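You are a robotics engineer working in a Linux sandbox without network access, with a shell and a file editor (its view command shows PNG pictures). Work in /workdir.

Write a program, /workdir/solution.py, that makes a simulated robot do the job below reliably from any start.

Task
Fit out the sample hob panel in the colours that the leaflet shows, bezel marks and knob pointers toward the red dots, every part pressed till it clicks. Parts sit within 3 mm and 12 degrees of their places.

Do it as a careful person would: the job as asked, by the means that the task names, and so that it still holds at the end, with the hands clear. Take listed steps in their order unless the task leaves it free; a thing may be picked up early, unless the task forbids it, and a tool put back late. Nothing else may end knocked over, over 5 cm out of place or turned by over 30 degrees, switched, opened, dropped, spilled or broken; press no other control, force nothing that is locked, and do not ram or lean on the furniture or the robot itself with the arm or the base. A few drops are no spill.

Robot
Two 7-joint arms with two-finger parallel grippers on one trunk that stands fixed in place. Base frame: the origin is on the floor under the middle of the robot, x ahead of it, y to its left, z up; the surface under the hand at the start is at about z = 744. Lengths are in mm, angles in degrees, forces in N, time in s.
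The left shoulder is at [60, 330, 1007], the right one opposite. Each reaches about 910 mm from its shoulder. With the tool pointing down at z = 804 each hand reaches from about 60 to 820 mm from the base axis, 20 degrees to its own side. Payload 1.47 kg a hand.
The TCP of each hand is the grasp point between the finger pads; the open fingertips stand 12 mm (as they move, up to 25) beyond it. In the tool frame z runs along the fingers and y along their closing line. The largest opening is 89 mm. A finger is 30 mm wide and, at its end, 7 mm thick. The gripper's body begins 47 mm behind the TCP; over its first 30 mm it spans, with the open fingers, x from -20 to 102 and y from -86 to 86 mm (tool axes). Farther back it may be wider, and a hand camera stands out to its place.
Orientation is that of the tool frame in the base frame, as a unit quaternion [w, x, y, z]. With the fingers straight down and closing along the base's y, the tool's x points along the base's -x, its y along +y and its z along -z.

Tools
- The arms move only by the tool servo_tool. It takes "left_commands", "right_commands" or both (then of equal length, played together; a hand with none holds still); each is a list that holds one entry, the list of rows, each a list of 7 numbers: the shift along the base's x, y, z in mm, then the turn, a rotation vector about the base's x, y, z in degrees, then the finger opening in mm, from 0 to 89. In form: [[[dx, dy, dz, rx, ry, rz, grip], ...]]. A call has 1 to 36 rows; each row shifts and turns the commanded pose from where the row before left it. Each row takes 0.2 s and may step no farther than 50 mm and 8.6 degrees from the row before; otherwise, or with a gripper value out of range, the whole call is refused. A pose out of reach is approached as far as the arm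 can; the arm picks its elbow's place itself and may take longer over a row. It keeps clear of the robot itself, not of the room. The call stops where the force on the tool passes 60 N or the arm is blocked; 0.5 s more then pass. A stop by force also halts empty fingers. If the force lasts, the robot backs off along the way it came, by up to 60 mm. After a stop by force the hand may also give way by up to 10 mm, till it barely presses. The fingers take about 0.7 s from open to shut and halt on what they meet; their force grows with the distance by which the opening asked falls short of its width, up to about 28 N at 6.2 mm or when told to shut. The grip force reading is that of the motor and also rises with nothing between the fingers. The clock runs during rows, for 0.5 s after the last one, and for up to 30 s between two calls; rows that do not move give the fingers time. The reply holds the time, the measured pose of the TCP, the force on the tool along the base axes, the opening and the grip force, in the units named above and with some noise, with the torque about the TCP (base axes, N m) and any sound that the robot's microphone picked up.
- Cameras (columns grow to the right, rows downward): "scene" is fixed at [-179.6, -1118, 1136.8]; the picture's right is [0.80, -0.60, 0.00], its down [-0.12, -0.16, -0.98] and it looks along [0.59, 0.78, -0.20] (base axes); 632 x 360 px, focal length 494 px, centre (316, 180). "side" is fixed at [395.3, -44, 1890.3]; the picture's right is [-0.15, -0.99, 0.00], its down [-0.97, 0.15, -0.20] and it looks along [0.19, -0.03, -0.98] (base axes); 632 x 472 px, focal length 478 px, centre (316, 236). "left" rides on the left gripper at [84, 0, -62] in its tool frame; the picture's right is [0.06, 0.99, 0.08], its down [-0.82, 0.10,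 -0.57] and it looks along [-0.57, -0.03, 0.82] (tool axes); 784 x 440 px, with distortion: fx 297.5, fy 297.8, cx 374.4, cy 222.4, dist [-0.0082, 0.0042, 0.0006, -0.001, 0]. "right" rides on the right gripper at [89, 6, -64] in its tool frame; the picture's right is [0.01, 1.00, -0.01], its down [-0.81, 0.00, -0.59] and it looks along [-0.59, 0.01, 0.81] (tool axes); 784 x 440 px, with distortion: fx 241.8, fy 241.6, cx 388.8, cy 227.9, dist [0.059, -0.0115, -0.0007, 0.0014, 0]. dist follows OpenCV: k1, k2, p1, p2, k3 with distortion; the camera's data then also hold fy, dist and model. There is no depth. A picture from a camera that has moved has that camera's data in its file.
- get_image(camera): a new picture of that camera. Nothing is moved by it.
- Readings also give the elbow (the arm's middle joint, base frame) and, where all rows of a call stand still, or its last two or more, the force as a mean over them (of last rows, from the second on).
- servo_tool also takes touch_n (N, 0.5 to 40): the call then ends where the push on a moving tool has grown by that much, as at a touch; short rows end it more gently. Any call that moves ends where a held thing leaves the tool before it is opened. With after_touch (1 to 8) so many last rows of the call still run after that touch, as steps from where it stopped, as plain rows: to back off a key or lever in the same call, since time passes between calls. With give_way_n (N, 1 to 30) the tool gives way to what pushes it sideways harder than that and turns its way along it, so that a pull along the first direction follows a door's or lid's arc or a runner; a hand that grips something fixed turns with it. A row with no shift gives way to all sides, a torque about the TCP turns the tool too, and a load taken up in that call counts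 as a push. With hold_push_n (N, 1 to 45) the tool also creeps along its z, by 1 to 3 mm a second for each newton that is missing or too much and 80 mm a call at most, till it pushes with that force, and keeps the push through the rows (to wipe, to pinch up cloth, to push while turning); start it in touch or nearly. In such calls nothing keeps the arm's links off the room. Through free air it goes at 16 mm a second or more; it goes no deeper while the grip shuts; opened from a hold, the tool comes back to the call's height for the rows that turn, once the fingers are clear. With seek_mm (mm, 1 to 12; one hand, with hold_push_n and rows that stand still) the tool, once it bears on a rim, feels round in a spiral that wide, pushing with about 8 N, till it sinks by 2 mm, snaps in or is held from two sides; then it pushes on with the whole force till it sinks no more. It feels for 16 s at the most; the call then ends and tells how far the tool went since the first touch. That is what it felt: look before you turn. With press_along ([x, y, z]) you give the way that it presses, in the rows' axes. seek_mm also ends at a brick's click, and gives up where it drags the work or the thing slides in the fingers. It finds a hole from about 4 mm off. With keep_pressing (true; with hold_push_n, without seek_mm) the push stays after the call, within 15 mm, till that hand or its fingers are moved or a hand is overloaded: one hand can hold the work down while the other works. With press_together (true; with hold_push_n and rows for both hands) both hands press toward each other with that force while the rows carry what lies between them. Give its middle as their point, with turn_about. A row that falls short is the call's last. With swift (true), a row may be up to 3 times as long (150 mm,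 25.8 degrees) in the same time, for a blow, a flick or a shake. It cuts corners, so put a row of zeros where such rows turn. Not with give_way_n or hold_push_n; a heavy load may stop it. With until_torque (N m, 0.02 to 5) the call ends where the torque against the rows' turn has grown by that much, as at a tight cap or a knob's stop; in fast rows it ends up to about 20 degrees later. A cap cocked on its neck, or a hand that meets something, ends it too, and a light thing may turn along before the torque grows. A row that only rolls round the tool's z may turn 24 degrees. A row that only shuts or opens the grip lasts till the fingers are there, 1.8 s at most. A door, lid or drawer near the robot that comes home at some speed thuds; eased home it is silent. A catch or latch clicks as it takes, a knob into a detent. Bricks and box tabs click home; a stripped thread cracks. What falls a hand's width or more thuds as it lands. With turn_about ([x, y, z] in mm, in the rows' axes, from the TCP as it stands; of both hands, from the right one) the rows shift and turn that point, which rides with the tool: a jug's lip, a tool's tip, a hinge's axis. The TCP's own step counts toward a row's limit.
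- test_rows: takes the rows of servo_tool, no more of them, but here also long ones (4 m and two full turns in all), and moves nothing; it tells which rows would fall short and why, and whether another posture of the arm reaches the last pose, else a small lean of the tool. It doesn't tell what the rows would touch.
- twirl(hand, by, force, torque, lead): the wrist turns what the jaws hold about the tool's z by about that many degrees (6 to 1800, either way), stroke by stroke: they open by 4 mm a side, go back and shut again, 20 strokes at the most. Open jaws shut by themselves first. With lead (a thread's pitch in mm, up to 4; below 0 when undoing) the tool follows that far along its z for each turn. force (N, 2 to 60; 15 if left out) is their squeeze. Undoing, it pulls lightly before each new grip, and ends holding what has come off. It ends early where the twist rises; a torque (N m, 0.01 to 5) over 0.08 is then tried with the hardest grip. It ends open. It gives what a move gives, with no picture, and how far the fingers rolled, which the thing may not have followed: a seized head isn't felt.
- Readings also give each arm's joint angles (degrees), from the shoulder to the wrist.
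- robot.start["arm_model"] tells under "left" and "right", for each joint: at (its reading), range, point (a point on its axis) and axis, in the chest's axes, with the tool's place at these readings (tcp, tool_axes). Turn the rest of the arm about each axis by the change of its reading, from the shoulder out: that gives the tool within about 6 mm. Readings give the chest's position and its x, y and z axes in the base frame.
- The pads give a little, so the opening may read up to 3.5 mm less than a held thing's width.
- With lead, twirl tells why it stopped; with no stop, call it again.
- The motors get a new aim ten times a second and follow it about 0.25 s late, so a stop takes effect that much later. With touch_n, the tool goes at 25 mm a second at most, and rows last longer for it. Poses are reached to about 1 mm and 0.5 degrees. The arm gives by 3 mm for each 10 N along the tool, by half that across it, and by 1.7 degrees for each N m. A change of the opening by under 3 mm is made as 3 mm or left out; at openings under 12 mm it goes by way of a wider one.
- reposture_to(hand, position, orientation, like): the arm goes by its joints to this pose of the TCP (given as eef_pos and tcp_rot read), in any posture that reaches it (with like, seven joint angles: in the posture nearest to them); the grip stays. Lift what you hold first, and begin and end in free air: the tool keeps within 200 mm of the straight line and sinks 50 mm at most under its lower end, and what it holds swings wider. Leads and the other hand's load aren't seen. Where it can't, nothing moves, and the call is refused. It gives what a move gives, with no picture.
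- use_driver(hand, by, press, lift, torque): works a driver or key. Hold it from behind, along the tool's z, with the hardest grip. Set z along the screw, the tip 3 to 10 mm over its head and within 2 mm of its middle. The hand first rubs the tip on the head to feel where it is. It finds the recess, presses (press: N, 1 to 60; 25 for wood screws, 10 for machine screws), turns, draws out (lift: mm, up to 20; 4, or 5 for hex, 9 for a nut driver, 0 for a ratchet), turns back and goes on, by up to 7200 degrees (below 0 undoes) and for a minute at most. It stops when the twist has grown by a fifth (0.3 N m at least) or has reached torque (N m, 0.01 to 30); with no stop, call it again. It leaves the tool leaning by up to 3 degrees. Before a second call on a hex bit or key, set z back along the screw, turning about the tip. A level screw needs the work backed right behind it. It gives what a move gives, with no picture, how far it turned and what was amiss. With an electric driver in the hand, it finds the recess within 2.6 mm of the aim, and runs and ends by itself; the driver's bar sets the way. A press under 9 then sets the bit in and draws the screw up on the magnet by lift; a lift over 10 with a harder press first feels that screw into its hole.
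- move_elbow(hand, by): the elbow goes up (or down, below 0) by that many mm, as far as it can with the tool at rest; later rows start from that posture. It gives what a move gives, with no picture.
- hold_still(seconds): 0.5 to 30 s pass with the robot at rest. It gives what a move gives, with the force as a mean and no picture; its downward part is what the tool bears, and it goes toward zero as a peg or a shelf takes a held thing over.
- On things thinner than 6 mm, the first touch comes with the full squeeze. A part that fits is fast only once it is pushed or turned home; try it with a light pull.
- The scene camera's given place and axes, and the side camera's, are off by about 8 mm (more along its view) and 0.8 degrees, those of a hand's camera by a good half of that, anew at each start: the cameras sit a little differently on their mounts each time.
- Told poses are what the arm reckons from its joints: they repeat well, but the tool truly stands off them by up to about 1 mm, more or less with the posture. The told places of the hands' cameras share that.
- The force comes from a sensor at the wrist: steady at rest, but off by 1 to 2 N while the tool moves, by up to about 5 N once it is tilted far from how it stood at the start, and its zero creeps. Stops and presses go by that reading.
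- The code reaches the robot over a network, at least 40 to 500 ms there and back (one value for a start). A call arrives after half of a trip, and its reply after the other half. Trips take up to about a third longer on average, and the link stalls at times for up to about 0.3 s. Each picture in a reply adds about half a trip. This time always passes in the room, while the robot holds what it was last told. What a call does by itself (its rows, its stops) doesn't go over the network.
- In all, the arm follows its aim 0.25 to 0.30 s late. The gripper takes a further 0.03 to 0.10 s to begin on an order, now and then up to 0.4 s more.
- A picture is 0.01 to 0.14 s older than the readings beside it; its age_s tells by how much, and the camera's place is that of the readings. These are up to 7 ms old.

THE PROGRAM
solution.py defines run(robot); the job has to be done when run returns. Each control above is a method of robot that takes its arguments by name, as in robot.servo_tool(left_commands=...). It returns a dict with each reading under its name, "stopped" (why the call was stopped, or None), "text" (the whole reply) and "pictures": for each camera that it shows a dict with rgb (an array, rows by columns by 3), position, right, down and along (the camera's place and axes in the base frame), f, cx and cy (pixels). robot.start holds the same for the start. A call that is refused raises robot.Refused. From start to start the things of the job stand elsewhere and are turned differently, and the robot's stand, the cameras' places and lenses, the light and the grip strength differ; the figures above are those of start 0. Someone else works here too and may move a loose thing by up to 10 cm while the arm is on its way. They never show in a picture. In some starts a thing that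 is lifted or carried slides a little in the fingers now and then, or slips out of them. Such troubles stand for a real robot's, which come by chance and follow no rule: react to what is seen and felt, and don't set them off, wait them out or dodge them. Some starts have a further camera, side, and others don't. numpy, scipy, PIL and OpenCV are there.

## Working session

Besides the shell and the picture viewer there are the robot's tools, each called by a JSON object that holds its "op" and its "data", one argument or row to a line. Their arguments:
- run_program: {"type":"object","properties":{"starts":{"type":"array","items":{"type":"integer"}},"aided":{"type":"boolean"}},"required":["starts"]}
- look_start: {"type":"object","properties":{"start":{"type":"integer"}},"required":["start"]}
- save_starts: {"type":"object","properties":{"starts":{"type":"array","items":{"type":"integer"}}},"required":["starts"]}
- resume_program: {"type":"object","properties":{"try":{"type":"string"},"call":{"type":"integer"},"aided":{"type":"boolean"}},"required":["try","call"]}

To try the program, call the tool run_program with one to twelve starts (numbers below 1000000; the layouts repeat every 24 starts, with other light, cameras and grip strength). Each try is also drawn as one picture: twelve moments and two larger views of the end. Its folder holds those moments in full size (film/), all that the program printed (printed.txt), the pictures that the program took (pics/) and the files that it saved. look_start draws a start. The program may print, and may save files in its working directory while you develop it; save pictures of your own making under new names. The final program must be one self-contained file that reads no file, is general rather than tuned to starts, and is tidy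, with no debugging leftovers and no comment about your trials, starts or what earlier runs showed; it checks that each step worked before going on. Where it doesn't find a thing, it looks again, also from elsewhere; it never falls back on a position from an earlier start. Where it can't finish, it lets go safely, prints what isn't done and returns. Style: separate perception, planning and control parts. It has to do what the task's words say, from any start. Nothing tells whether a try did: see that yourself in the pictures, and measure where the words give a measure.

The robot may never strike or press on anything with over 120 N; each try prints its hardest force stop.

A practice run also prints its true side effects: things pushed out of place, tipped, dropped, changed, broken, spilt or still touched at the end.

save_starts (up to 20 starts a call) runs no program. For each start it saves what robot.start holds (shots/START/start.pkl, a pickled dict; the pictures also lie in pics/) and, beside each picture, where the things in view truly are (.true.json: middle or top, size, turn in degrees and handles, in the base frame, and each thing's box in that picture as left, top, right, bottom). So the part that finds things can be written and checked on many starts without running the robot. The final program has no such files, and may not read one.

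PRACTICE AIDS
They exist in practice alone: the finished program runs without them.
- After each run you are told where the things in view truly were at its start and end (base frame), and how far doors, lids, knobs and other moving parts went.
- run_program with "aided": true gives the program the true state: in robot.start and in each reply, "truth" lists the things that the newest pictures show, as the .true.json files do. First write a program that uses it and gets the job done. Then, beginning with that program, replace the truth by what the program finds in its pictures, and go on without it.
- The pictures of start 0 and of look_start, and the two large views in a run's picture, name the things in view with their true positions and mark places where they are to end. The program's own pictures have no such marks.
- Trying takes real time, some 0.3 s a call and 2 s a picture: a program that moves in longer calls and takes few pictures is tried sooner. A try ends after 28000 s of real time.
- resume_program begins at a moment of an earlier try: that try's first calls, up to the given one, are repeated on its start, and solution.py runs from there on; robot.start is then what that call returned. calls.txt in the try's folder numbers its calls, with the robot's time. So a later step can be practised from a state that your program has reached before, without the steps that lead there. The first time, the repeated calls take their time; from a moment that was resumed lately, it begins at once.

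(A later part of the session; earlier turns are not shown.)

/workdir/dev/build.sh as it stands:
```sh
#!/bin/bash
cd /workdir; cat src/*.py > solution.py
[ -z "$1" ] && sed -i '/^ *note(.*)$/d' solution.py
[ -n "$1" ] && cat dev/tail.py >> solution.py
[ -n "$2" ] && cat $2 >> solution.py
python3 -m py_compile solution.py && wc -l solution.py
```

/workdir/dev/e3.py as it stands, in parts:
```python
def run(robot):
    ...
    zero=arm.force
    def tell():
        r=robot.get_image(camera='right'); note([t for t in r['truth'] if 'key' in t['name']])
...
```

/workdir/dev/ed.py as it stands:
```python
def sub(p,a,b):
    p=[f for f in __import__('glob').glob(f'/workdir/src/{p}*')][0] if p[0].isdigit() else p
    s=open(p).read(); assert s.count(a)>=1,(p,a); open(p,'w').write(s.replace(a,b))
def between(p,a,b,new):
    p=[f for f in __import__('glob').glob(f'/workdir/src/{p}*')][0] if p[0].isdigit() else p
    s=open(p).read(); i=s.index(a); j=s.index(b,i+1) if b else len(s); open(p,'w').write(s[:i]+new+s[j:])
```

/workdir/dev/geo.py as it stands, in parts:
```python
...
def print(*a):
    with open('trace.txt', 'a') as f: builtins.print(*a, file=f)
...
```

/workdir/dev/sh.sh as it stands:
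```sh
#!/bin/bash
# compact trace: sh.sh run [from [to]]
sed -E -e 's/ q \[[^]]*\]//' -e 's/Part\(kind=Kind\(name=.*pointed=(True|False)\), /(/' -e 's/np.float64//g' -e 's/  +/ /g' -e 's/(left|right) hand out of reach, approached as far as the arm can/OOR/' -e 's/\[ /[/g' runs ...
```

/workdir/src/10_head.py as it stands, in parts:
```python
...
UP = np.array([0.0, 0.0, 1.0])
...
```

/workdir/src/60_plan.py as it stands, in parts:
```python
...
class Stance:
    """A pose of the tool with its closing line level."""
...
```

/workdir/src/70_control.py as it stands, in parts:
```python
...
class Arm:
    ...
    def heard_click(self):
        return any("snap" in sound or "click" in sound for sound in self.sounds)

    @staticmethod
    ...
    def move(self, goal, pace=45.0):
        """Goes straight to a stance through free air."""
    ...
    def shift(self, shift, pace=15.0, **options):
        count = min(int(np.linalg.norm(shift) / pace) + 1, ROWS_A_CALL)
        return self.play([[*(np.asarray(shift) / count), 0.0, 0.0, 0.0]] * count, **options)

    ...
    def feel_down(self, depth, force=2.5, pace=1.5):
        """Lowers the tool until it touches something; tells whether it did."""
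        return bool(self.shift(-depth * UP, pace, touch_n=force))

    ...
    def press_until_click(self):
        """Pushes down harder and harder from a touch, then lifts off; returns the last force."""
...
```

{"op": "resume_program", "data": {
  "try": "021_start130",
  "call": 392,
  "aided": true
}}

```text
start 130: the program ran to its end; ended at 720 s after 14 calls; force stops 0; side effects: none; picture: runs/023_start130/film.png
truly, at the start (base frame, mm): knob bezel middle [476.0, 77.0, 752.0], turned -13.0 degrees; knob bezel middle [843.0, 188.0, 752.0], turned -27.0 degrees; knob bezel middle [547.0, 191.0, 752.0], turned 106.0 degrees; knob bezel middle [787.0, 106.0, 752.0], turned 180.0 degrees; hob knob middle [649.0, -210.0, 760.0], turned 144.0 degrees; hob knob middle [406.0, -266.0, 760.0], turned -164.0 degrees; hob knob middle [687.0, -317.0, 760.0], turned -74.0 degrees; hob knob middle [584.0, -401.0, 760.0], turned -148.0 degrees; centre cap middle [763.0, -39.0, 753.0], turned -117.0 degrees; centre cap middle [622.0, -130.0, 753.0], turned 73.0 degrees; centre cap middle [456.0, -50.0, 753.0], turned -171.0 degrees; centre cap middle [745.0, -139.0, 753.0], turned -13.0 degrees; timer lens middle [680.0, -6.0, 755.0], turned 41.0 degrees; spark key middle [631.0, -65.0, 756.0], turned 13.0 degrees
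truly, at the end (base frame, mm): knob bezel middle [569.0, -18.0, 773.0], turned -96.0 degrees; knob bezel middle [563.0, -86.0, 773.0], turned -96.0 degrees; knob bezel middle [575.0, 50.0, 773.0], turned -92.0 degrees; knob bezel middle [558.0, -155.0, 773.0], turned -93.0 degrees; hob knob middle [575.0, 50.0, 791.0], turned -94.0 degrees; hob knob middle [569.0, -18.0, 791.0], turned -94.0 degrees; hob knob middle [563.0, -86.0, 791.0], turned -94.0 degrees; hob knob middle [558.0, -155.0, 791.0], turned -95.0 degrees; centre cap middle [575.0, 50.0, 803.0], turned -114.0 degrees; centre cap middle [569.0, -18.0, 803.0], turned 83.0 degrees; centre cap middle [563.0, -86.0, 803.0], turned -170.0 degrees; centre cap middle [558.0, -155.0, 803.0], turned -8.0 degrees; timer lens middle [680.0, -6.0, 755.0], turned 41.0 degrees; spark key middle [548.0, -274.0, 779.0], turned 83.0 degrees; leaflet middle [936.0, -180.0, 872.0], turned -96.0 degrees
```

```bash
cd /workdir && W=300 dev/sh.sh 023_start130; for r in $(ls -d runs/01[567]* runs/021* | cut -d/ -f2); do W=200 dev/sh.sh $r | awk -v r=$r '/^===/{k=$2" "$3; p=0} /^top \[/{p=1} /^proud/{pr=$0} /snap/&&!p{print r,k,pr,substr($0,1,20), ($0~/seek/?"seek":($0~/touch/?"touch":""))}'; done
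```

```text
[{'name': 'spark key', 'centre': [548.0, -274.0, 779.0], 'size': [22.0, 22.0, 17.0], 'yaw': 83.0, 'tilt': 0, 'foot_top_z': [771.0, 787.0]}]
#1 r t 701.2 p [548.3 -273.5 828.9] F [-0.7 0.4 0.3] g 0.0 
#2 r t 702.2 p [548.3 -273.3 819.3] F [-0.1 0.6 0.6] g 0.0 
#3 r t 704.3 p [547.9 -273.4 812.3] F [-0.1 0.1 0.9] g 0.0 touch_n=2.5 TOUCH
#4 r t 705.8 p [547.9 -273.4 812.1] F [-0.5 0.4 9.9] g 0.0 
#5 r t 707.4 p [547.9 -273.3 812.1] F [-1. 0. 17.9] g 0.0 
#6 r t 708.9 p [547.9 -273.3 812. ] F [0.1 0.1 26.1] g 0.0 
#7 r t 710.5 p [547.8 -273.3 811.9] F [-2.6 0. 34.7] g 0.0 
#8 r t 712.1 p [547.8 -273.3 811.8] F [-2.6 -0.2 45.3] g 0.0 
#9 r t 713.4 p [547.8 -273.2 811.8] F [0.1 -0.8 46.8] g 0.0 
#10 r t 717.0 p [543.8 -274.9 816.1] F [-0.3 0.5 -0.1] g 0.0 
#11 r t 718.1 p [544.2 -274.5 835.9] F [-0.6 0.3 0.4] g 0.0 
#12 r t 719.5 p [544.4 -274.5 836.2] F [-0.5 0.3 0.4] g 59.9 
[{'name': 'spark key', 'centre': [548.0, -274.0, 779.0], 'size': [22.0, 22.0, 17.0], 'yaw': 83.0, 'tilt': 0, 'foot_top_z': [771.0, 787.0]}]
015_start111 timer lens proud [0.6 -0.3 3.2] #423 l t 864.3 p [59 seek
015_start112 spark key proud [0.2 0.2 1.7] #411 r t 792.7 p [57 touch
015_start114 orange cap proud [0.1 -0.5 4.5] #431 l t 791.5 p [57 seek
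015_start114 spark key proud [-0.5 -0. 1.7] #515 r t 949.5 p [58 
015_start115 white cap proud [0.4 -0.4 2.7] #341 l t 618.2 p [59 seek
015_start115 spark key proud [0.4 -1. 1.8] #391 l t 705.5 p [59 
015_start116 bezel at proud [1. -0. 7.3] #62 r t 132.5 p [637 seek
015_start117 spark key proud [-0.8 0.1 1.9] #466 l t 805.7 p [59 
015_start118 orange cap proud [0.4 0. 4.9] #373 r t 617.6 p [57 seek
016_start113 bezel at proud [0.5 -0.6 6.5] #59 l t 101.2 p [622 seek
016_start113 bezel at proud [0.3 -0.4 3.4] #103 l t 170.3 p [63 seek
016_start113 bezel at proud [0.9 -0.6 7. ] #133 l t 209.0 p [64 seek
016_start120 spark key proud [0.3 -0.2 10.1] #401 r t 701.8 p [59 seek
016_start121 blue cap proud [0.2 0. 4.4] #294 l t 480.0 p [62 seek
016_start123 spark key proud [0.8 -0.5 2.1] #441 l t 842.6 p [59 touch
016_start135 bezel at proud [0.2 0. 6.5] #106 r t 203.6 p [59 seek
016_start135 yellow cap proud [0.3 -0.1 4.2] #272 l t 522.0 p [57 seek
016_start135 blue cap proud [0.6 0.2 4.3] #327 r t 621.0 p [58 seek
016_start135 timer lens proud [0.8 -0.4 3. ] #355 l t 672.0 p [59 seek
017_start125 spark key proud [-0. 0.7 1.8] #862 r t 1711.4 p [5 
017_start126 spark key proud [1.3 1.1 1.8] #807 r t 1326.0 p [6 
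021_start130 blue cap proud [0.1 0.4 5.7] #319 r t 587.4 p [57 seek
021_start130 spark key proud [0.1 0.5 1.7] #391 r t 698.7 p [54 
021_start131 spark key proud [0.7 -0.2 1.9] #611 l t 1206.8 p [6 
021_start132 spark key proud [1.3 1.3 1.6] #426 r t 685.8 p [57 
021_start132 timer lens proud [-0.4 0.3 3.3] #444 r t 715.3 p [57 seek
```

```bash
cd /workdir && dev/build.sh && cmp solution.py dev/solution_v1.py && echo same; ls runs/022_start200 runs/022_start200/film; ls runs/022_start200/pics | head -30
```

```text
2345 solution.py
same
runs/022_start200:
calls.txt
film
film.png
pics
printed.txt
solution.py

runs/022_start200/film:
00_0s.png
01_36s.png
02_64s.png
03_104s.png
04_146s.png
05_208s.png
06_261s.png
07_360s.png
08_505s.png
09_660s.png
10_737s.png
11_833s.png
000_left.json
000_left.png
000_right.json
000_right.png
000_scene.json
000_scene.png
000_side.json
000_side.png
005_left.json
005_left.png
008_left.json
008_left.png
010_left.json
010_left.png
014_right.json
014_right.png
017_right.json
017_right.png
019_right.json
019_right.png
022_right.json
022_right.png
024_right.json
024_right.png
027_right.json
027_right.png
029_right.json
029_right.png
032_right.json
032_right.png
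```

View /workdir/runs/022_start200/film.png

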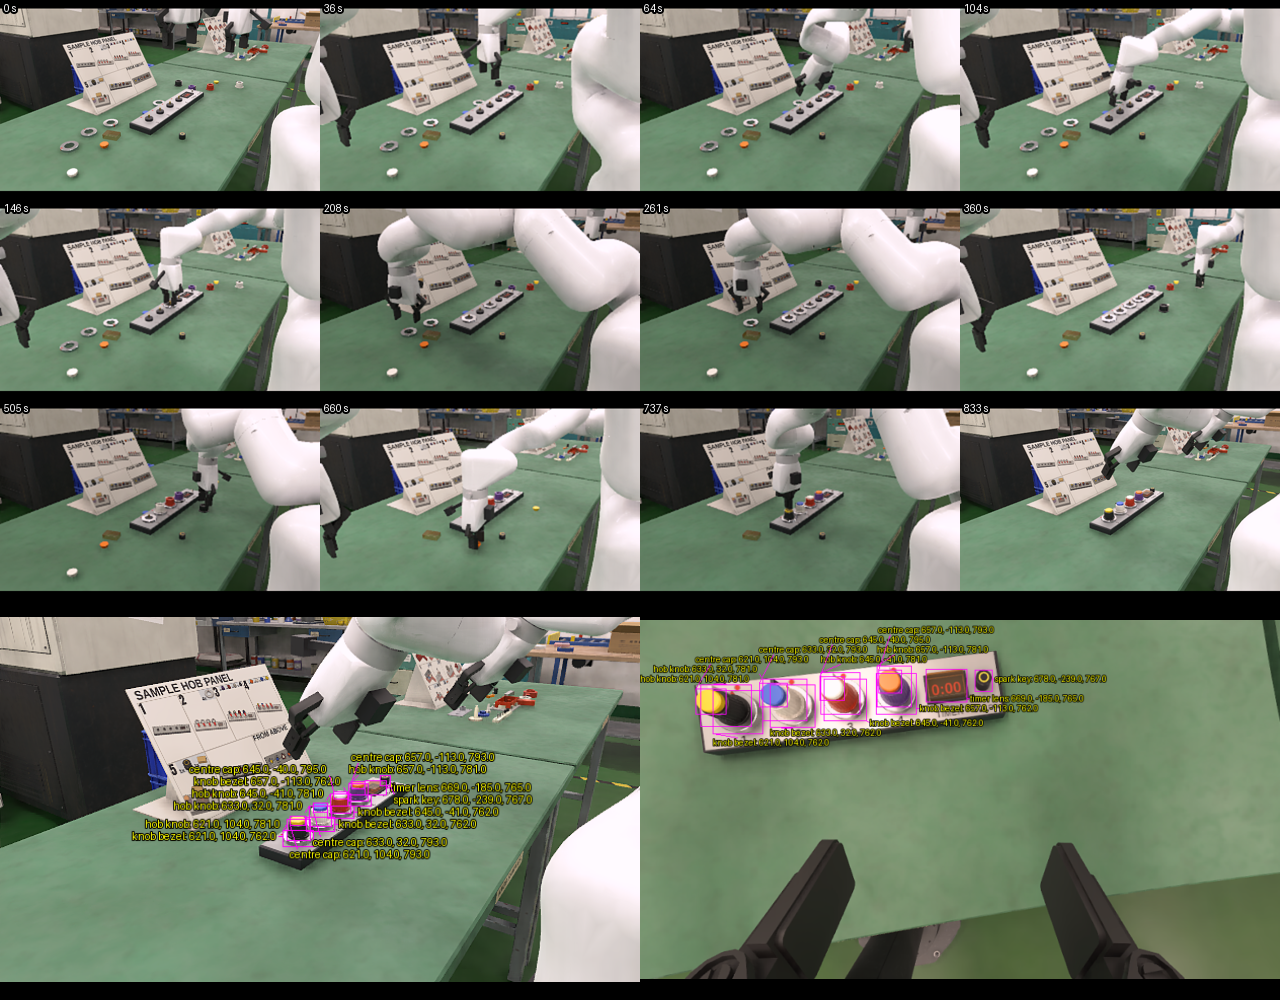

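```bash
cd /workdir && cat > solution.py <<'EOF'
def run(robot):
    for cam in ("left", "right"):
        for t in robot.get_image(camera=cam)["truth"]:
            if "cap" in t["name"] or "hob knob" in t["name"]: print(t)
        break
EOF
tail -2 runs/022_start200/calls.txt; ls runs/022_start200/pics/*.png | sed -n 20,28p
```

```text
452 831.0 s servo_tool
453 832.8 s servo_tool
runs/022_start200/pics/046_left.png
runs/022_start200/pics/048_left.png
runs/022_start200/pics/051_left.png
runs/022_start200/pics/058_right.png
runs/022_start200/pics/066_right.png
runs/022_start200/pics/082_right.png
runs/022_start200/pics/095_right.png
runs/022_start200/pics/111_left.png
runs/022_start200/pics/127_left.png
```

{"op": "resume_program", "data": {
  "try": "022_start200",
  "call": 453,
  "aided": true
}}

```text
start 200: the program ran to its end; ended at 833 s after 1 calls; force stops 0; side effects: none; picture: runs/024_start200/film.png
truly, at the start (base frame, mm): knob bezel middle [729.0, -62.0, 739.0], turned -162.0 degrees; knob bezel middle [734.0, 198.0, 739.0], turned 81.0 degrees; knob bezel middle [735.0, 293.0, 739.0], turned -87.0 degrees; knob bezel middle [702.0, 385.0, 739.0], turned -9.0 degrees; hob knob middle [828.0, -316.0, 748.0], turned 134.0 degrees; hob knob middle [573.0, -512.0, 748.0], turned -99.0 degrees; hob knob middle [668.0, -380.0, 748.0], turned -177.0 degrees; hob knob middle [725.0, -298.0, 748.0], turned 131.0 degrees; centre cap middle [694.0, -481.0, 740.0], turned -166.0 degrees; centre cap middle [697.0, 51.0, 740.0], turned 170.0 degrees; centre cap middle [572.0, 445.0, 740.0], turned -170.0 degrees; centre cap middle [623.0, 305.0, 740.0], turned 120.0 degrees; timer lens middle [654.0, 253.0, 742.0], turned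 26.0 degrees; spark key middle [472.0, 92.0, 743.0], turned -45.0 degrees
truly, at the end (base frame, mm): knob bezel middle [645.0, -41.0, 762.0], turned -79.0 degrees; knob bezel middle [657.0, -113.0, 762.0], turned -82.0 degrees; knob bezel middle [633.0, 32.0, 762.0], turned -78.0 degrees; knob bezel middle [621.0, 104.0, 762.0], turned -81.0 degrees; hob knob middle [621.0, 104.0, 781.0], turned -80.0 degrees; hob knob middle [633.0, 32.0, 781.0], turned -80.0 degrees; hob knob middle [645.0, -41.0, 781.0], turned -80.0 degrees; hob knob middle [657.0, -113.0, 781.0], turned -79.0 degrees; centre cap middle [621.0, 104.0, 793.0], turned -153.0 degrees; centre cap middle [633.0, 32.0, 793.0], turned 155.0 degrees; centre cap middle [645.0, -40.0, 795.0], turned -166.0 degrees; centre cap middle [657.0, -113.0, 793.0], turned 125.0 degrees; timer lens middle [669.0, -185.0, 765.0], turned 99.0 degrees; spark key middle [678.0, -239.0, 767.0], turned -110.0 degrees
{'name': 'hob knob', 'centre': [621.0, 104.0, 781.0], 'size': [43.0, 43.0, 28.0], 'yaw': -80.0, 'tilt': 0, 'foot_top_z': [767.0, 795.0]}
{'name': 'hob knob', 'centre': [633.0, 32.0, 781.0], 'size': [43.0, 43.0, 28.0], 'yaw': -80.0, 'tilt': 0, 'foot_top_z': [767.0, 795.0]}
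{'name': 'hob knob', 'centre': [645.0, -41.0, 781.0], 'size': [43.0, 43.0, 28.0], 'yaw': -80.0, 'tilt': 0, 'foot_top_z': [767.0, 795.0]}
{'name': 'hob knob', 'centre': [657.0, -113.0, 781.0], 'size': [43.0, 43.0, 28.0], 'yaw': -79.0, 'tilt': 0, 'foot_top_z': [767.0, 795.0]}
{'name': 'centre cap', 'centre': [621.0, 104.0, 793.0], 'size': [28.0, 28.0, 13.0], 'yaw': -153.0, 'tilt': 0, 'foot_top_z': [787.0, 800.0]}
{'name': 'centre cap', 'centre': [633.0, 32.0, 793.0], 'size': [28.0, 28.0, 13.0], 'yaw': 155.0, 'tilt': 0, 'foot_top_z': [787.0, 800.0]}
{'name': 'centre cap', 'centre': [645.0, -40.0, 795.0], 'size': [28.0, 28.0, 13.0], 'yaw': -166.0, 'tilt': 0, 'foot_top_z': [788.0, 801.0]}
{'name': 'centre cap', 'centre': [657.0, -113.0, 793.0], 'size': [28.0, 28.0, 13.0], 'yaw': 125.0, 'tilt': 0, 'foot_top_z': [787.0, 800.0]}
```

```bash
cd /workdir && dev/build.sh
```

```text
2345 solution.py
```

```bash
cd /workdir && python3 - <<'EOF'
exec(open('dev/ed.py').read())
sub('70','''        return any("snap" in sound or "click" in sound for sound in self.sounds)
''','''        """Whether a part has snapped in, and has not popped out again since."""
        sounds = " ".join(self.sounds)
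        return max(sounds.rfind("snap"), sounds.rfind("click")) > sounds.rfind("pop")
''')
s=open('dev/e3.py').read()
s=s[:s.index("    def tell")]+'''    arm.move(Stance(np.array([600.,-100.,950.]),20.)); arm.move(Stance(np.array([645.,-40.,850.]),20.)); arm.move(Stance(np.array([645.,-40.,838.]),20.))
    arm.feel_down(20.0); arm.press_until_click(); arm.shift(60*UP)
'''
open('dev/e3.py','w').write(s)
EOF
dev/build.sh dev dev/e3.py
```

```text
2417 solution.py
```

{"op": "resume_program", "data": {
  "try": "022_start200",
  "call": 453,
  "aided": true
}}

```text
start 200: the program ran to its end; ended at 859 s after 13 calls; force stops 0; side effects: none; picture: runs/025_start200/film.png
truly, at the start (base frame, mm): knob bezel middle [729.0, -62.0, 739.0], turned -162.0 degrees; knob bezel middle [734.0, 198.0, 739.0], turned 81.0 degrees; knob bezel middle [735.0, 293.0, 739.0], turned -87.0 degrees; knob bezel middle [702.0, 385.0, 739.0], turned -9.0 degrees; hob knob middle [828.0, -316.0, 748.0], turned 134.0 degrees; hob knob middle [573.0, -512.0, 748.0], turned -99.0 degrees; hob knob middle [668.0, -380.0, 748.0], turned -177.0 degrees; hob knob middle [725.0, -298.0, 748.0], turned 131.0 degrees; centre cap middle [694.0, -481.0, 740.0], turned -166.0 degrees; centre cap middle [697.0, 51.0, 740.0], turned 170.0 degrees; centre cap middle [572.0, 445.0, 740.0], turned -170.0 degrees; centre cap middle [623.0, 305.0, 740.0], turned 120.0 degrees; timer lens middle [654.0, 253.0, 742.0], turned 26.0 degrees; spark key middle [472.0, 92.0, 743.0], turned -45.0 degrees
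truly, at the end (base frame, mm): knob bezel middle [645.0, -41.0, 762.0], turned -79.0 degrees; knob bezel middle [657.0, -113.0, 762.0], turned -82.0 degrees; knob bezel middle [633.0, 32.0, 762.0], turned -78.0 degrees; knob bezel middle [621.0, 104.0, 762.0], turned -81.0 degrees; hob knob middle [621.0, 104.0, 781.0], turned -80.0 degrees; hob knob middle [633.0, 32.0, 781.0], turned -80.0 degrees; hob knob middle [645.0, -41.0, 781.0], turned -80.0 degrees; hob knob middle [657.0, -113.0, 781.0], turned -79.0 degrees; centre cap middle [621.0, 104.0, 793.0], turned -153.0 degrees; centre cap middle [633.0, 32.0, 793.0], turned 155.0 degrees; centre cap middle [645.0, -40.0, 795.0], turned -166.0 degrees; centre cap middle [657.0, -113.0, 793.0], turned 125.0 degrees; timer lens middle [669.0, -185.0, 765.0], turned 99.0 degrees; spark key middle [678.0, -239.0, 767.0], turned -110.0 degrees; leaflet middle [969.0, -4.0, 871.0], turned -80.0 degrees
```

```bash
cd /workdir && dev/build.sh; dev/sh.sh 025_start200
```

```text
2347 solution.py
#1 r t 834.7 p [600.6 -100.4 949.8] F [-0.2 -0.6 -0.5] g 0.0 
#2 r t 836.1 p [645.1 -40.7 850.5] F [-0.1 -0.2 0.4] g 0.0 
#3 r t 837.1 p [645.3 -40.5 838.3] F [-0.2 -0.1 0.2] g 0.0 
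#4 r t 840.1 p [645.1 -39.9 825.7] F [-0.3 -0.2 0.5] g 0.0 touch_n=2.5 TOUCH
#5 r t 841.9 p [645.1 -39.8 825.6] F [-1.2 -0.4 9.1] g 0.0 
#6 r t 843.7 p [645. -39.9 825.5] F [-0.1 -0.6 18. ] g 0.0 
#7 r t 845.3 p [645.1 -39.9 825.4] F [-0.8 -0.7 25. ] g 0.0 
#8 r t 847.1 p [645. -40. 825.4] F [-0.4 0.2 33. ] g 0.0 
#9 r t 848.7 p [645.2 -39.9 825.3] F [-0.9 -1. 41.7] g 0.0 
#10 r t 850.8 p [645.6 -39.8 825.7] F [-2.4 -0.4 3.4] g 0.0 the arm was blocked
#11 r t 855.6 p [645.4 -40.1 825.7] F [-1.9 -1.3 2.7] g 0.0 the arm was blocked
#12 r t 856.9 p [645.2 -39.9 833.3] F [0.1 -0.6 -0.1] g 0.0 
#13 r t 858.6 p [645.7 -40.2 893.8] F [-0.1 -0.3 -0.3] g 0.0 
```

{"op": "run_program", "data": {
  "starts": [212,213,214,215,216,217,218,219,220,221,222,223]
}}

```text
start 212: the program ran to its end; ended at 918 s after 529 calls; force stops 0; side effects: none; picture: runs/026_start212/film.png
truly, at the start (base frame, mm): knob bezel middle [761.0, 182.0, 745.0], turned -63.0 degrees; knob bezel middle [558.0, -544.0, 745.0], turned 33.0 degrees; knob bezel middle [524.0, -171.0, 745.0], turned 55.0 degrees; knob bezel middle [638.0, 324.0, 745.0], turned -144.0 degrees; hob knob middle [479.0, -315.0, 753.0], turned -118.0 degrees; hob knob middle [526.0, -265.0, 753.0], turned -66.0 degrees; hob knob middle [696.0, -154.0, 753.0], turned -150.0 degrees; hob knob middle [467.0, -394.0, 753.0], turned 171.0 degrees; centre cap middle [714.0, -212.0, 746.0], turned -153.0 degrees; centre cap middle [705.0, -282.0, 746.0], turned 18.0 degrees; centre cap middle [543.0, 40.0, 746.0], turned -44.0 degrees; centre cap middle [760.0, 53.0, 746.0], turned -12.0 degrees; timer lens middle [764.0, -99.0, 748.0], turned 9.0 degrees; spark key middle [863.0, -134.0, 749.0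], turned 119.0 degrees
truly, at the end (base frame, mm): knob bezel middle [667.0, 26.0, 767.0], turned -103.0 degrees; knob bezel middle [621.0, -177.0, 767.0], turned -105.0 degrees; knob bezel middle [636.0, -109.0, 767.0], turned -103.0 degrees; knob bezel middle [651.0, -41.0, 767.0], turned -103.0 degrees; hob knob middle [667.0, 26.0, 785.0], turned -104.0 degrees; hob knob middle [651.0, -41.0, 785.0], turned -104.0 degrees; hob knob middle [636.0, -109.0, 785.0], turned -103.0 degrees; hob knob middle [621.0, -177.0, 785.0], turned -102.0 degrees; centre cap middle [667.0, 26.0, 796.0], turned -151.0 degrees; centre cap middle [651.0, -41.0, 796.0], turned -2.0 degrees; centre cap middle [636.0, -109.0, 796.0], turned -41.0 degrees; centre cap middle [621.0, -177.0, 796.0], turned -23.0 degrees; timer lens middle [605.0, -244.0, 770.0], turned 78.0 degrees; spark key middle [594.0, -295.0, 772.0], turned -169.0 degrees
Trying again: the bezel has slipped out of the fingers.
Trying again: the white knob has slipped out of the fingers.
All parts have clicked home.

start 213: the program ran to its end; ended at 901 s after 478 calls; force stops 0; side effects: none; picture: runs/026_start213/film.png
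truly, at the start (base frame, mm): knob bezel middle [382.0, 164.0, 750.0], turned 170.0 degrees; knob bezel middle [382.0, 283.0, 750.0], turned 87.0 degrees; knob bezel middle [701.0, 396.0, 750.0], turned 126.0 degrees; knob bezel middle [523.0, 377.0, 750.0], turned 86.0 degrees; hob knob middle [644.0, -385.0, 759.0], turned 15.0 degrees; hob knob middle [394.0, -128.0, 759.0], turned -117.0 degrees; hob knob middle [772.0, -124.0, 759.0], turned 113.0 degrees; hob knob middle [566.0, -212.0, 759.0], turned 109.0 degrees; centre cap middle [698.0, -89.0, 752.0], turned 170.0 degrees; centre cap middle [651.0, -11.0, 752.0], turned -40.0 degrees; centre cap middle [503.0, -20.0, 752.0], turned 147.0 degrees; centre cap middle [679.0, 315.0, 752.0], turned -64.0 degrees; timer lens middle [766.0, -310.0, 753.0], turned 9.0 degrees; spark key middle [628.0, 187.0, 755.0], turned 59.0 degrees
truly, at the end (base frame, mm): knob bezel middle [580.0, 7.0, 773.0], turned -85.0 degrees; knob bezel middle [574.0, 80.0, 773.0], turned -86.0 degrees; knob bezel middle [568.0, 153.0, 773.0], turned -83.0 degrees; knob bezel middle [561.0, 227.0, 773.0], turned -87.0 degrees; hob knob middle [561.0, 227.0, 793.0], turned -87.0 degrees; hob knob middle [568.0, 153.0, 793.0], turned -85.0 degrees; hob knob middle [574.0, 80.0, 793.0], turned -84.0 degrees; hob knob middle [580.0, 7.0, 793.0], turned -84.0 degrees; centre cap middle [561.0, 227.0, 805.0], turned 138.0 degrees; centre cap middle [568.0, 153.0, 805.0], turned -49.0 degrees; centre cap middle [574.0, 80.0, 805.0], turned 137.0 degrees; centre cap middle [580.0, 7.0, 805.0], turned -64.0 degrees; timer lens middle [586.0, -66.0, 777.0], turned 95.0 degrees; spark key middle [591.0, -120.0, 778.0], turned -13.0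 degrees
All parts have clicked home.

start 214: the program ran to its end; ended at 688 s after 393 calls; force stops 0; side effects: none; picture: runs/026_start214/film.png
truly, at the start (base frame, mm): knob bezel middle [858.0, -100.0, 736.0], turned -170.0 degrees; knob bezel middle [420.0, 22.0, 736.0], turned 123.0 degrees; knob bezel middle [679.0, -504.0, 736.0], turned 59.0 degrees; knob bezel middle [527.0, -36.0, 736.0], turned 150.0 degrees; hob knob middle [663.0, -372.0, 745.0], turned 83.0 degrees; hob knob middle [598.0, -584.0, 745.0], turned -166.0 degrees; hob knob middle [460.0, -275.0, 745.0], turned -3.0 degrees; hob knob middle [361.0, -540.0, 745.0], turned 146.0 degrees; centre cap middle [365.0, -284.0, 738.0], turned -66.0 degrees; centre cap middle [666.0, -578.0, 738.0], turned 37.0 degrees; centre cap middle [763.0, -198.0, 738.0], turned 150.0 degrees; centre cap middle [728.0, 80.0, 738.0], turned -14.0 degrees; timer lens middle [690.0, -46.0, 739.0], turned 23.0 degrees; spark key middle [531.0, -774.0, 740.0], turned 82.0 degrees
truly, at the end (base frame, mm): knob bezel middle [591.0, -274.0, 758.0], turned -101.0 degrees; knob bezel middle [607.0, -209.0, 758.0], turned -102.0 degrees; knob bezel middle [576.0, -340.0, 758.0], turned -104.0 degrees; knob bezel middle [622.0, -144.0, 758.0], turned -102.0 degrees; hob knob middle [622.0, -144.0, 775.0], turned -102.0 degrees; hob knob middle [607.0, -209.0, 775.0], turned -104.0 degrees; hob knob middle [591.0, -274.0, 775.0], turned -104.0 degrees; hob knob middle [576.0, -340.0, 775.0], turned -103.0 degrees; centre cap middle [622.0, -144.0, 786.0], turned -124.0 degrees; centre cap middle [607.0, -209.0, 786.0], turned 38.0 degrees; centre cap middle [591.0, -274.0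, 786.0], turned 161.0 degrees; centre cap middle [576.0, -340.0, 786.0], turned 1.0 degrees; timer lens middle [560.0, -405.0, 761.0], turned 77.0 degrees; spark key middle [549.0, -454.0, 763.0], turned -7.0 degrees
All parts have clicked home.

start 215: the program ran to its end; ended at 777 s after 411 calls; force stops 0; side effects: none; picture: runs/026_start215/film.png
truly, at the start (base frame, mm): knob bezel middle [696.0, 229.0, 745.0], turned -106.0 degrees; knob bezel middle [610.0, 419.0, 745.0], turned -14.0 degrees; knob bezel middle [497.0, 170.0, 745.0], turned 170.0 degrees; knob bezel middle [615.0, 581.0, 745.0], turned 31.0 degrees; hob knob middle [418.0, -18.0, 754.0], turned -162.0 degrees; hob knob middle [513.0, 86.0, 754.0], turned -81.0 degrees; hob knob middle [701.0, 103.0, 754.0], turned -13.0 degrees; hob knob middle [710.0, -31.0, 754.0], turned -70.0 degrees; centre cap middle [519.0, 276.0, 746.0], turned -172.0 degrees; centre cap middle [745.0, 403.0, 746.0], turned -139.0 degrees; centre cap middle [799.0, -3.0, 746.0], turned -66.0 degrees; centre cap middle [697.0, 331.0, 746.0], turned 17.0 degrees; timer lens middle [518.0, 454.0, 748.0], turned 173.0 degrees; spark key middle [707.0, -248.0, 749.0], turned 140.0 degrees
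truly, at the end (base frame, mm): knob bezel middle [612.0, 170.0, 767.0], turned -85.0 degrees; knob bezel middle [604.0, 241.0, 767.0], turned -84.0 degrees; knob bezel middle [620.0, 99.0, 767.0], turned -83.0 degrees; knob bezel middle [596.0, 312.0, 767.0], turned -85.0 degrees; hob knob middle [596.0, 312.0, 786.0], turned -84.0 degrees; hob knob middle [604.0, 241.0, 786.0], turned -83.0 degrees; hob knob middle [612.0, 170.0, 786.0], turned -83.0 degrees; hob knob middle [620.0, 99.0, 786.0], turned -85.0 degrees; centre cap middle [596.0, 312.0, 798.0], turned 169.0 degrees; centre cap middle [604.0, 241.0, 798.0], turned -136.0 degrees; centre cap middle [612.0, 170.0, 798.0], turned -71.0 degrees; centre cap middle [620.0, 99.0, 798.0], turned 19.0 degrees; timer lens middle [628.0, 28.0, 771.0], turned 96.0 degrees; spark key middle [634.0, -25.0, 773.0], turned -139.0 degrees
All parts have clicked home.

start 216: the program ran to its end; ended at 784 s after 408 calls; force stops 0; side effects: none; picture: runs/026_start216/film.png
truly, at the start (base frame, mm): knob bezel middle [619.0, 202.0, 749.0], turned -166.0 degrees; knob bezel middle [754.0, -365.0, 749.0], turned 163.0 degrees; knob bezel middle [775.0, 14.0, 749.0], turned -65.0 degrees; knob bezel middle [732.0, 380.0, 749.0], turned 136.0 degrees; hob knob middle [546.0, -368.0, 758.0], turned 71.0 degrees; hob knob middle [404.0, -131.0, 758.0], turned 174.0 degrees; hob knob middle [577.0, -513.0, 758.0], turned -67.0 degrees; hob knob middle [650.0, -334.0, 758.0], turned 147.0 degrees; centre cap middle [613.0, 350.0, 751.0], turned -36.0 degrees; centre cap middle [795.0, 136.0, 751.0], turned -118.0 degrees; centre cap middle [718.0, -156.0, 751.0], turned -110.0 degrees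; centre cap middle [524.0, -98.0, 751.0], turned 146.0 degrees; timer lens middle [494.0, 183.0, 752.0], turned -106.0 degrees; spark key middle [433.0, -295.0, 753.0], turned 142.0 degrees
truly, at the end (base frame, mm): knob bezel middle [603.0, 89.0, 772.0], turned -92.0 degrees; knob bezel middle [595.0, -126.0, 772.0], turned -90.0 degrees; knob bezel middle [598.0, -54.0, 772.0], turned -92.0 degrees; knob bezel middle [600.0, 17.0, 772.0], turned -91.0 degrees; hob knob middle [603.0, 89.0, 790.0], turned -89.0 degrees; hob knob middle [600.0, 17.0, 790.0], turned -92.0 degrees; hob knob middle [598.0, -54.0, 790.0], turned -91.0 degrees; hob knob middle [595.0, -126.0, 790.0], turned -92.0 degrees; centre cap middle [603.0, 89.0, 802.0], turned -54.0 degrees; centre cap middle [600.0, 17.0, 802.0], turned -108.0 degrees; centre cap middle [598.0, -54.0, 802.0], turned -167.0 degrees; centre cap middle [595.0, -126.0, 802.0], turned 158.0 degrees; timer lens middle [593.0, -198.0, 775.0], turned -92.0 degrees; spark key middle [591.0, -251.0, 776.0], turned -145.0 degrees
All parts have clicked home.

start 217: the program ran to its end; ended at 828 s after 468 calls; force stops 0; side effects: none; picture: runs/026_start217/film.png
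truly, at the start (base frame, mm): knob bezel middle [485.0, 520.0, 743.0], turned 1.0 degrees; knob bezel middle [604.0, 345.0, 743.0], turned 74.0 degrees; knob bezel middle [667.0, 494.0, 743.0], turned 78.0 degrees; knob bezel middle [724.0, 406.0, 743.0], turned -79.0 degrees; hob knob middle [718.0, 51.0, 751.0], turned -136.0 degrees; hob knob middle [498.0, -17.0, 751.0], turned 119.0 degrees; hob knob middle [459.0, -278.0, 751.0], turned -5.0 degrees; hob knob middle [796.0, 4.0, 751.0], turned 158.0 degrees; centre cap middle [776.0, -118.0, 744.0], turned -114.0 degrees; centre cap middle [450.0, 294.0, 744.0], turned 40.0 degrees; centre cap middle [799.0, 292.0, 744.0], turned -114.0 degrees; centre cap middle [794.0, -245.0, 744.0], turned 74.0 degrees; timer lens middle [746.0, 156.0, 746.0], turned -178.0 degrees; spark key middle [617.0, -410.0, 747.0], turned -33.0 degrees
truly, at the end (base frame, mm): knob bezel middle [632.0, 95.0, 764.0], turned -87.0 degrees; knob bezel middle [625.0, 232.0, 764.0], turned -89.0 degrees; knob bezel middle [628.0, 163.0, 764.0], turned -88.0 degrees; knob bezel middle [635.0, 27.0, 764.0], turned -89.0 degrees; hob knob middle [625.0, 232.0, 782.0], turned -87.0 degrees; hob knob middle [628.0, 163.0, 782.0], turned -88.0 degrees; hob knob middle [632.0, 95.0, 782.0], turned -87.0 degrees; hob knob middle [635.0, 27.0, 782.0], turned -86.0 degrees; centre cap middle [625.0, 232.0, 793.0], turned -103.0 degrees; centre cap middle [628.0, 163.0, 793.0], turned 100.0 degrees; centre cap middle [632.0, 95.0, 793.0], turned -110.0 degrees; centre cap middle [635.0, 27.0, 793.0], turned 70.0 degrees; timer lens middle [639.0, -41.0, 768.0], turned 92.0 degrees; spark key middle [641.0, -92.0, 769.0], turned 46.0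 degrees
Trying again: the red knob is not where it was.
All parts have clicked home.

start 218: the program ran to its end; ended at 757 s after 400 calls; force stops 0; side effects: none; picture: runs/026_start218/film.png
truly, at the start (base frame, mm): knob bezel middle [415.0, 333.0, 737.0], turned 83.0 degrees; knob bezel middle [738.0, 168.0, 737.0], turned -110.0 degrees; knob bezel middle [716.0, -87.0, 737.0], turned 139.0 degrees; knob bezel middle [447.0, -6.0, 737.0], turned 77.0 degrees; hob knob middle [661.0, -248.0, 746.0], turned 172.0 degrees; hob knob middle [584.0, -310.0, 746.0], turned 48.0 degrees; hob knob middle [696.0, -441.0, 746.0], turned -11.0 degrees; hob knob middle [664.0, -139.0, 746.0], turned -47.0 degrees; centre cap middle [497.0, 146.0, 739.0], turned 84.0 degrees; centre cap middle [675.0, 98.0, 739.0], turned -68.0 degrees; centre cap middle [779.0, -260.0, 739.0], turned 97.0 degrees; centre cap middle [744.0, 312.0, 739.0], turned 33.0 degrees; timer lens middle [587.0, 303.0, 740.0], turned -37.0 degrees; spark key middle [364.0, -184.0, 741.0], turned 23.0 degrees
truly, at the end (base frame, mm): knob bezel middle [572.0, 183.0, 759.0], turned -90.0 degrees; knob bezel middle [575.0, 114.0, 759.0], turned -90.0 degrees; knob bezel middle [580.0, -25.0, 759.0], turned -86.0 degrees; knob bezel middle [577.0, 45.0, 759.0], turned -90.0 degrees; hob knob middle [572.0, 183.0, 777.0], turned -88.0 degrees; hob knob middle [575.0, 114.0, 777.0], turned -87.0 degrees; hob knob middle [577.0, 45.0, 777.0], turned -87.0 degrees; hob knob middle [580.0, -25.0, 777.0], turned -87.0 degrees; centre cap middle [572.0, 183.0, 789.0], turned 71.0 degrees; centre cap middle [575.0, 114.0, 789.0], turned -71.0 degrees; centre cap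 middle [577.0, 45.0, 789.0], turned 120.0 degrees; centre cap middle [580.0, -25.0, 789.0], turned -30.0 degrees; timer lens middle [582.0, -94.0, 762.0], turned -88.0 degrees; spark key middle [584.0, -146.0, 765.0], turned 80.0 degrees
All parts have clicked home.

start 219: the program ran to its end; ended at 818 s after 484 calls; force stops 0; side effects: none; picture: runs/026_start219/film.png
truly, at the start (base frame, mm): knob bezel middle [732.0, 268.0, 741.0], turned 155.0 degrees; knob bezel middle [623.0, 540.0, 741.0], turned -58.0 degrees; knob bezel middle [710.0, 402.0, 741.0], turned 149.0 degrees; knob bezel middle [698.0, 81.0, 741.0], turned -64.0 degrees; hob knob middle [700.0, -167.0, 750.0], turned -19.0 degrees; hob knob middle [719.0, -105.0, 750.0], turned 2.0 degrees; hob knob middle [713.0, -265.0, 750.0], turned -97.0 degrees; hob knob middle [485.0, -170.0, 750.0], turned -126.0 degrees; centre cap middle [558.0, -263.0, 743.0], turned -114.0 degrees; centre cap middle [784.0, -1.0, 743.0], turned -169.0 degrees; centre cap middle [862.0, -294.0, 743.0], turned -178.0 degrees; centre cap middle [467.0, 54.0, 743.0], turned -164.0 degrees; timer lens middle [432.0, 224.0, 744.0], turned 155.0 degrees; spark key middle [501.0, -3.0, 745.0], turned 130.0 degrees
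truly, at the end (base frame, mm): knob bezel middle [586.0, 7.0, 764.0], turned -84.0 degrees; knob bezel middle [564.0, 228.0, 764.0], turned -84.0 degrees; knob bezel middle [571.0, 154.0, 764.0], turned -83.0 degrees; knob bezel middle [579.0, 81.0, 764.0], turned -85.0 degrees; hob knob middle [564.0, 228.0, 783.0], turned -84.0 degrees; hob knob middle [571.0, 154.0, 783.0], turned -82.0 degrees; hob knob middle [579.0, 81.0, 783.0], turned -84.0 degrees; hob knob middle [586.0, 7.0, 783.0], turned -85.0 degrees; centre cap middle [564.0, 228.0, 796.0], turned -108.0 degrees; centre cap middle [571.0, 154.0, 796.0], turned -156.0 degrees; centre cap middle [579.0, 81.0, 796.0], turned -171.0 degrees; centre cap middle [586.0, 7.0, 796.0], turned -102.0 degrees; timer lens middle [594.0, -66.0, 768.0], turned 96.0 degrees; spark key middle [600.0, -121.0, 770.0], turned 71.0 degrees
All parts have clicked home.

start 220: the program ran to its end; ended at 683 s after 415 calls; force stops 0; side effects: none; picture: runs/026_start220/film.png
truly, at the start (base frame, mm): knob bezel middle [433.0, 416.0, 746.0], turned -173.0 degrees; knob bezel middle [613.0, 592.0, 746.0], turned -51.0 degrees; knob bezel middle [734.0, 259.0, 746.0], turned -52.0 degrees; knob bezel middle [799.0, 430.0, 746.0], turned -6.0 degrees; hob knob middle [510.0, 123.0, 755.0], turned 109.0 degrees; hob knob middle [724.0, 147.0, 755.0], turned 88.0 degrees; hob knob middle [548.0, -21.0, 755.0], turned 158.0 degrees; hob knob middle [501.0, -213.0, 755.0], turned 153.0 degrees; centre cap middle [438.0, 280.0, 748.0], turned -160.0 degrees; centre cap middle [697.0, 446.0, 748.0], turned -79.0 degrees; centre cap middle [750.0, 21.0, 748.0], turned 76.0 degrees; centre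 cap middle [712.0, 65.0, 748.0], turned -112.0 degrees; timer lens middle [496.0, 489.0, 749.0], turned 72.0 degrees; spark key middle [701.0, -121.0, 750.0], turned 89.0 degrees
truly, at the end (base frame, mm): knob bezel middle [618.0, 261.0, 769.0], turned -81.0 degrees; knob bezel middle [606.0, 333.0, 769.0], turned -82.0 degrees; knob bezel middle [641.0, 116.0, 769.0], turned -81.0 degrees; knob bezel middle [630.0, 189.0, 769.0], turned -82.0 degrees; hob knob middle [606.0, 333.0, 788.0], turned -80.0 degrees; hob knob middle [618.0, 261.0, 788.0], turned -81.0 degrees; hob knob middle [630.0, 189.0, 788.0], turned -81.0 degrees; hob knob middle [641.0, 116.0, 788.0], turned -81.0 degrees; centre cap middle [606.0, 333.0, 800.0], turned -106.0 degrees; centre cap middle [618.0, 261.0, 800.0], turned -85.0 degrees; centre cap middle [630.0, 189.0, 800.0], turned 81.0 degrees; centre cap middle [641.0, 116.0, 800.0], turned -119.0 degrees; timer lens middle [653.0, 44.0, 772.0], turned -81.0 degrees; spark key middle [662.0, -10.0, 774.0], turned 172.0 degrees
Trying again: the bezel is not where it was.
All parts have clicked home.

start 221: the program ran to its end; ended at 778 s after 436 calls; force stops 0; side effects: none; picture: runs/026_start221/film.png
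truly, at the start (base frame, mm): knob bezel middle [646.0, 124.0, 738.0], turned 53.0 degrees; knob bezel middle [526.0, 425.0, 738.0], turned 77.0 degrees; knob bezel middle [534.0, 307.0, 738.0], turned 88.0 degrees; knob bezel middle [455.0, 46.0, 738.0], turned -11.0 degrees; hob knob middle [622.0, -401.0, 747.0], turned -149.0 degrees; hob knob middle [735.0, -1.0, 747.0], turned 176.0 degrees; hob knob middle [834.0, -277.0, 747.0], turned 167.0 degrees; hob knob middle [418.0, -343.0, 747.0], turned -160.0 degrees; centre cap middle [548.0, 225.0, 739.0], turned 21.0 degrees; centre cap middle [647.0, 338.0, 739.0], turned 113.0 degrees; centre cap middle [777.0, -99.0, 739.0], turned -84.0 degrees; centre cap middle [506.0, -65.0, 739.0], turned 69.0 degrees; timer lens middle [663.0, 52.0, 741.0], turned 61.0 degrees; spark key middle [689.0, -260.0, 742.0], turned 29.0 degrees
truly, at the end (base frame, mm): knob bezel middle [572.0, 11.0, 760.0], turned -88.0 degrees; knob bezel middle [559.0, 153.0, 760.0], turned -86.0 degrees; knob bezel middle [566.0, 82.0, 760.0], turned -86.0 degrees; knob bezel middle [579.0, -60.0, 760.0], turned -85.0 degrees; hob knob middle [559.0, 153.0, 778.0], turned -84.0 degrees; hob knob middle [566.0, 82.0, 778.0], turned -86.0 degrees; hob knob middle [572.0, 11.0, 778.0], turned -84.0 degrees; hob knob middle [579.0, -60.0, 778.0], turned -85.0 degrees; centre cap middle [559.0, 153.0, 790.0], turned 91.0 degrees; centre cap middle [566.0, 82.0, 790.0], turned 114.0 degrees; centre cap middle [572.0, 11.0, 790.0], turned -65.0 degrees; centre cap middle [579.0, -60.0, 790.0], turned 79.0 degrees; timer lens middle [585.0, -130.0, 764.0], turned 95.0 degrees; spark key middle [590.0, -183.0, 766.0], turned 110.0 degrees
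All parts have clicked home.

start 222: the program ran to its end; ended at 930 s after 476 calls; force stops 0; side effects: none; picture: runs/026_start222/film.png
truly, at the start (base frame, mm): knob bezel middle [564.0, 137.0, 745.0], turned -58.0 degrees; knob bezel middle [624.0, 553.0, 745.0], turned 6.0 degrees; knob bezel middle [727.0, 208.0, 745.0], turned -124.0 degrees; knob bezel middle [540.0, -26.0, 745.0], turned -11.0 degrees; hob knob middle [472.0, 117.0, 753.0], turned -91.0 degrees; hob knob middle [805.0, -65.0, 753.0], turned 54.0 degrees; hob knob middle [546.0, -272.0, 753.0], turned -96.0 degrees; hob knob middle [610.0, -216.0, 753.0], turned 109.0 degrees; centre cap middle [758.0, 129.0, 747.0], turned 94.0 degrees; centre cap middle [457.0, -106.0, 747.0], turned -118.0 degrees; centre cap middle [734.0, -73.0, 747.0], turned -96.0 degrees; centre cap middle [810.0, 338.0, 747.0], turned 165.0 degrees; timer lens middle [719.0, 303.0, 748.0], turned 119.0 degrees; spark key middle [839.0, 157.0, 749.0], turned -37.0 degrees
truly, at the end (base frame, mm): knob bezel middle [630.0, 70.0, 766.0], turned -98.0 degrees; knob bezel middle [646.0, 200.0, 766.0], turned -104.0 degrees; knob bezel middle [638.0, 135.0, 766.0], turned -96.0 degrees; knob bezel middle [621.0, 5.0, 766.0], turned -96.0 degrees; hob knob middle [646.0, 200.0, 783.0], turned -98.0 degrees; hob knob middle [638.0, 135.0, 783.0], turned -97.0 degrees; hob knob middle [630.0, 70.0, 783.0], turned -97.0 degrees; hob knob middle [621.0, 5.0, 783.0], turned -95.0 degrees; centre cap middle [646.0, 200.0, 794.0], turned 163.0 degrees; centre cap middle [638.0, 135.0, 794.0], turned -130.0 degrees; centre cap middle [630.0, 70.0, 794.0], turned -128.0 degrees; centre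 cap middle [621.0, 5.0, 794.0], turned 168.0 degrees; timer lens middle [613.0, -60.0, 769.0], turned 83.0 degrees; spark key middle [607.0, -108.0, 771.0], turned -118.0 degrees
All parts have clicked home.

start 223: the program ran to its end; ended at 748 s after 442 calls; force stops 0; side effects: none; picture: runs/026_start223/film.png
truly, at the start (base frame, mm): knob bezel middle [685.0, 83.0, 746.0], turned -20.0 degrees; knob bezel middle [668.0, -193.0, 746.0], turned -35.0 degrees; knob bezel middle [758.0, 9.0, 746.0], turned -31.0 degrees; knob bezel middle [782.0, 264.0, 746.0], turned -30.0 degrees; hob knob middle [428.0, -252.0, 755.0], turned -99.0 degrees; hob knob middle [679.0, -279.0, 755.0], turned 156.0 degrees; hob knob middle [496.0, -502.0, 755.0], turned -49.0 degrees; hob knob middle [440.0, -308.0, 755.0], turned 23.0 degrees; centre cap middle [774.0, 435.0, 748.0], turned 61.0 degrees; centre cap middle [669.0, 281.0, 748.0], turned 78.0 degrees; centre cap middle [491.0, 263.0, 748.0], turned -89.0 degrees; centre cap middle [429.0, 42.0, 748.0], turned 152.0 degrees; timer lens middle [739.0, 193.0, 749.0], turned -18.0 degrees; spark key middle [410.0, -53.0, 750.0], turned -94.0 degrees
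truly, at the end (base frame, mm): knob bezel middle [584.0, 81.0, 769.0], turned -97.0 degrees; knob bezel middle [571.0, -61.0, 769.0], turned -97.0 degrees; knob bezel middle [577.0, 10.0, 769.0], turned -96.0 degrees; knob bezel middle [590.0, 152.0, 769.0], turned -98.0 degrees; hob knob middle [590.0, 152.0, 787.0], turned -98.0 degrees; hob knob middle [584.0, 81.0, 787.0], turned -95.0 degrees; hob knob middle [577.0, 10.0, 787.0], turned -95.0 degrees; hob knob middle [571.0, -61.0, 787.0], turned -95.0 degrees; centre cap middle [590.0, 152.0, 799.0], turned 42.0 degrees; centre cap middle [584.0, 81.0, 799.0], turned 77.0 degrees; centre cap middle [577.0, 10.0, 799.0], turned -89.0 degrees; centre cap middle [571.0, -61.0, 799.0], turned 97.0 degrees; timer lens middle [564.0, -132.0, 772.0], turned -95.0 degrees; spark key middle [560.0, -185.0, 774.0], turned -25.0 degrees
All parts have clicked home.
```

```bash
cd /workdir; cp solution.py dev/solution_v2.py
```

```text
(no output)
```

```bash
cd /workdir; dev/build.sh dev
```

```text
2408 solution.py
```

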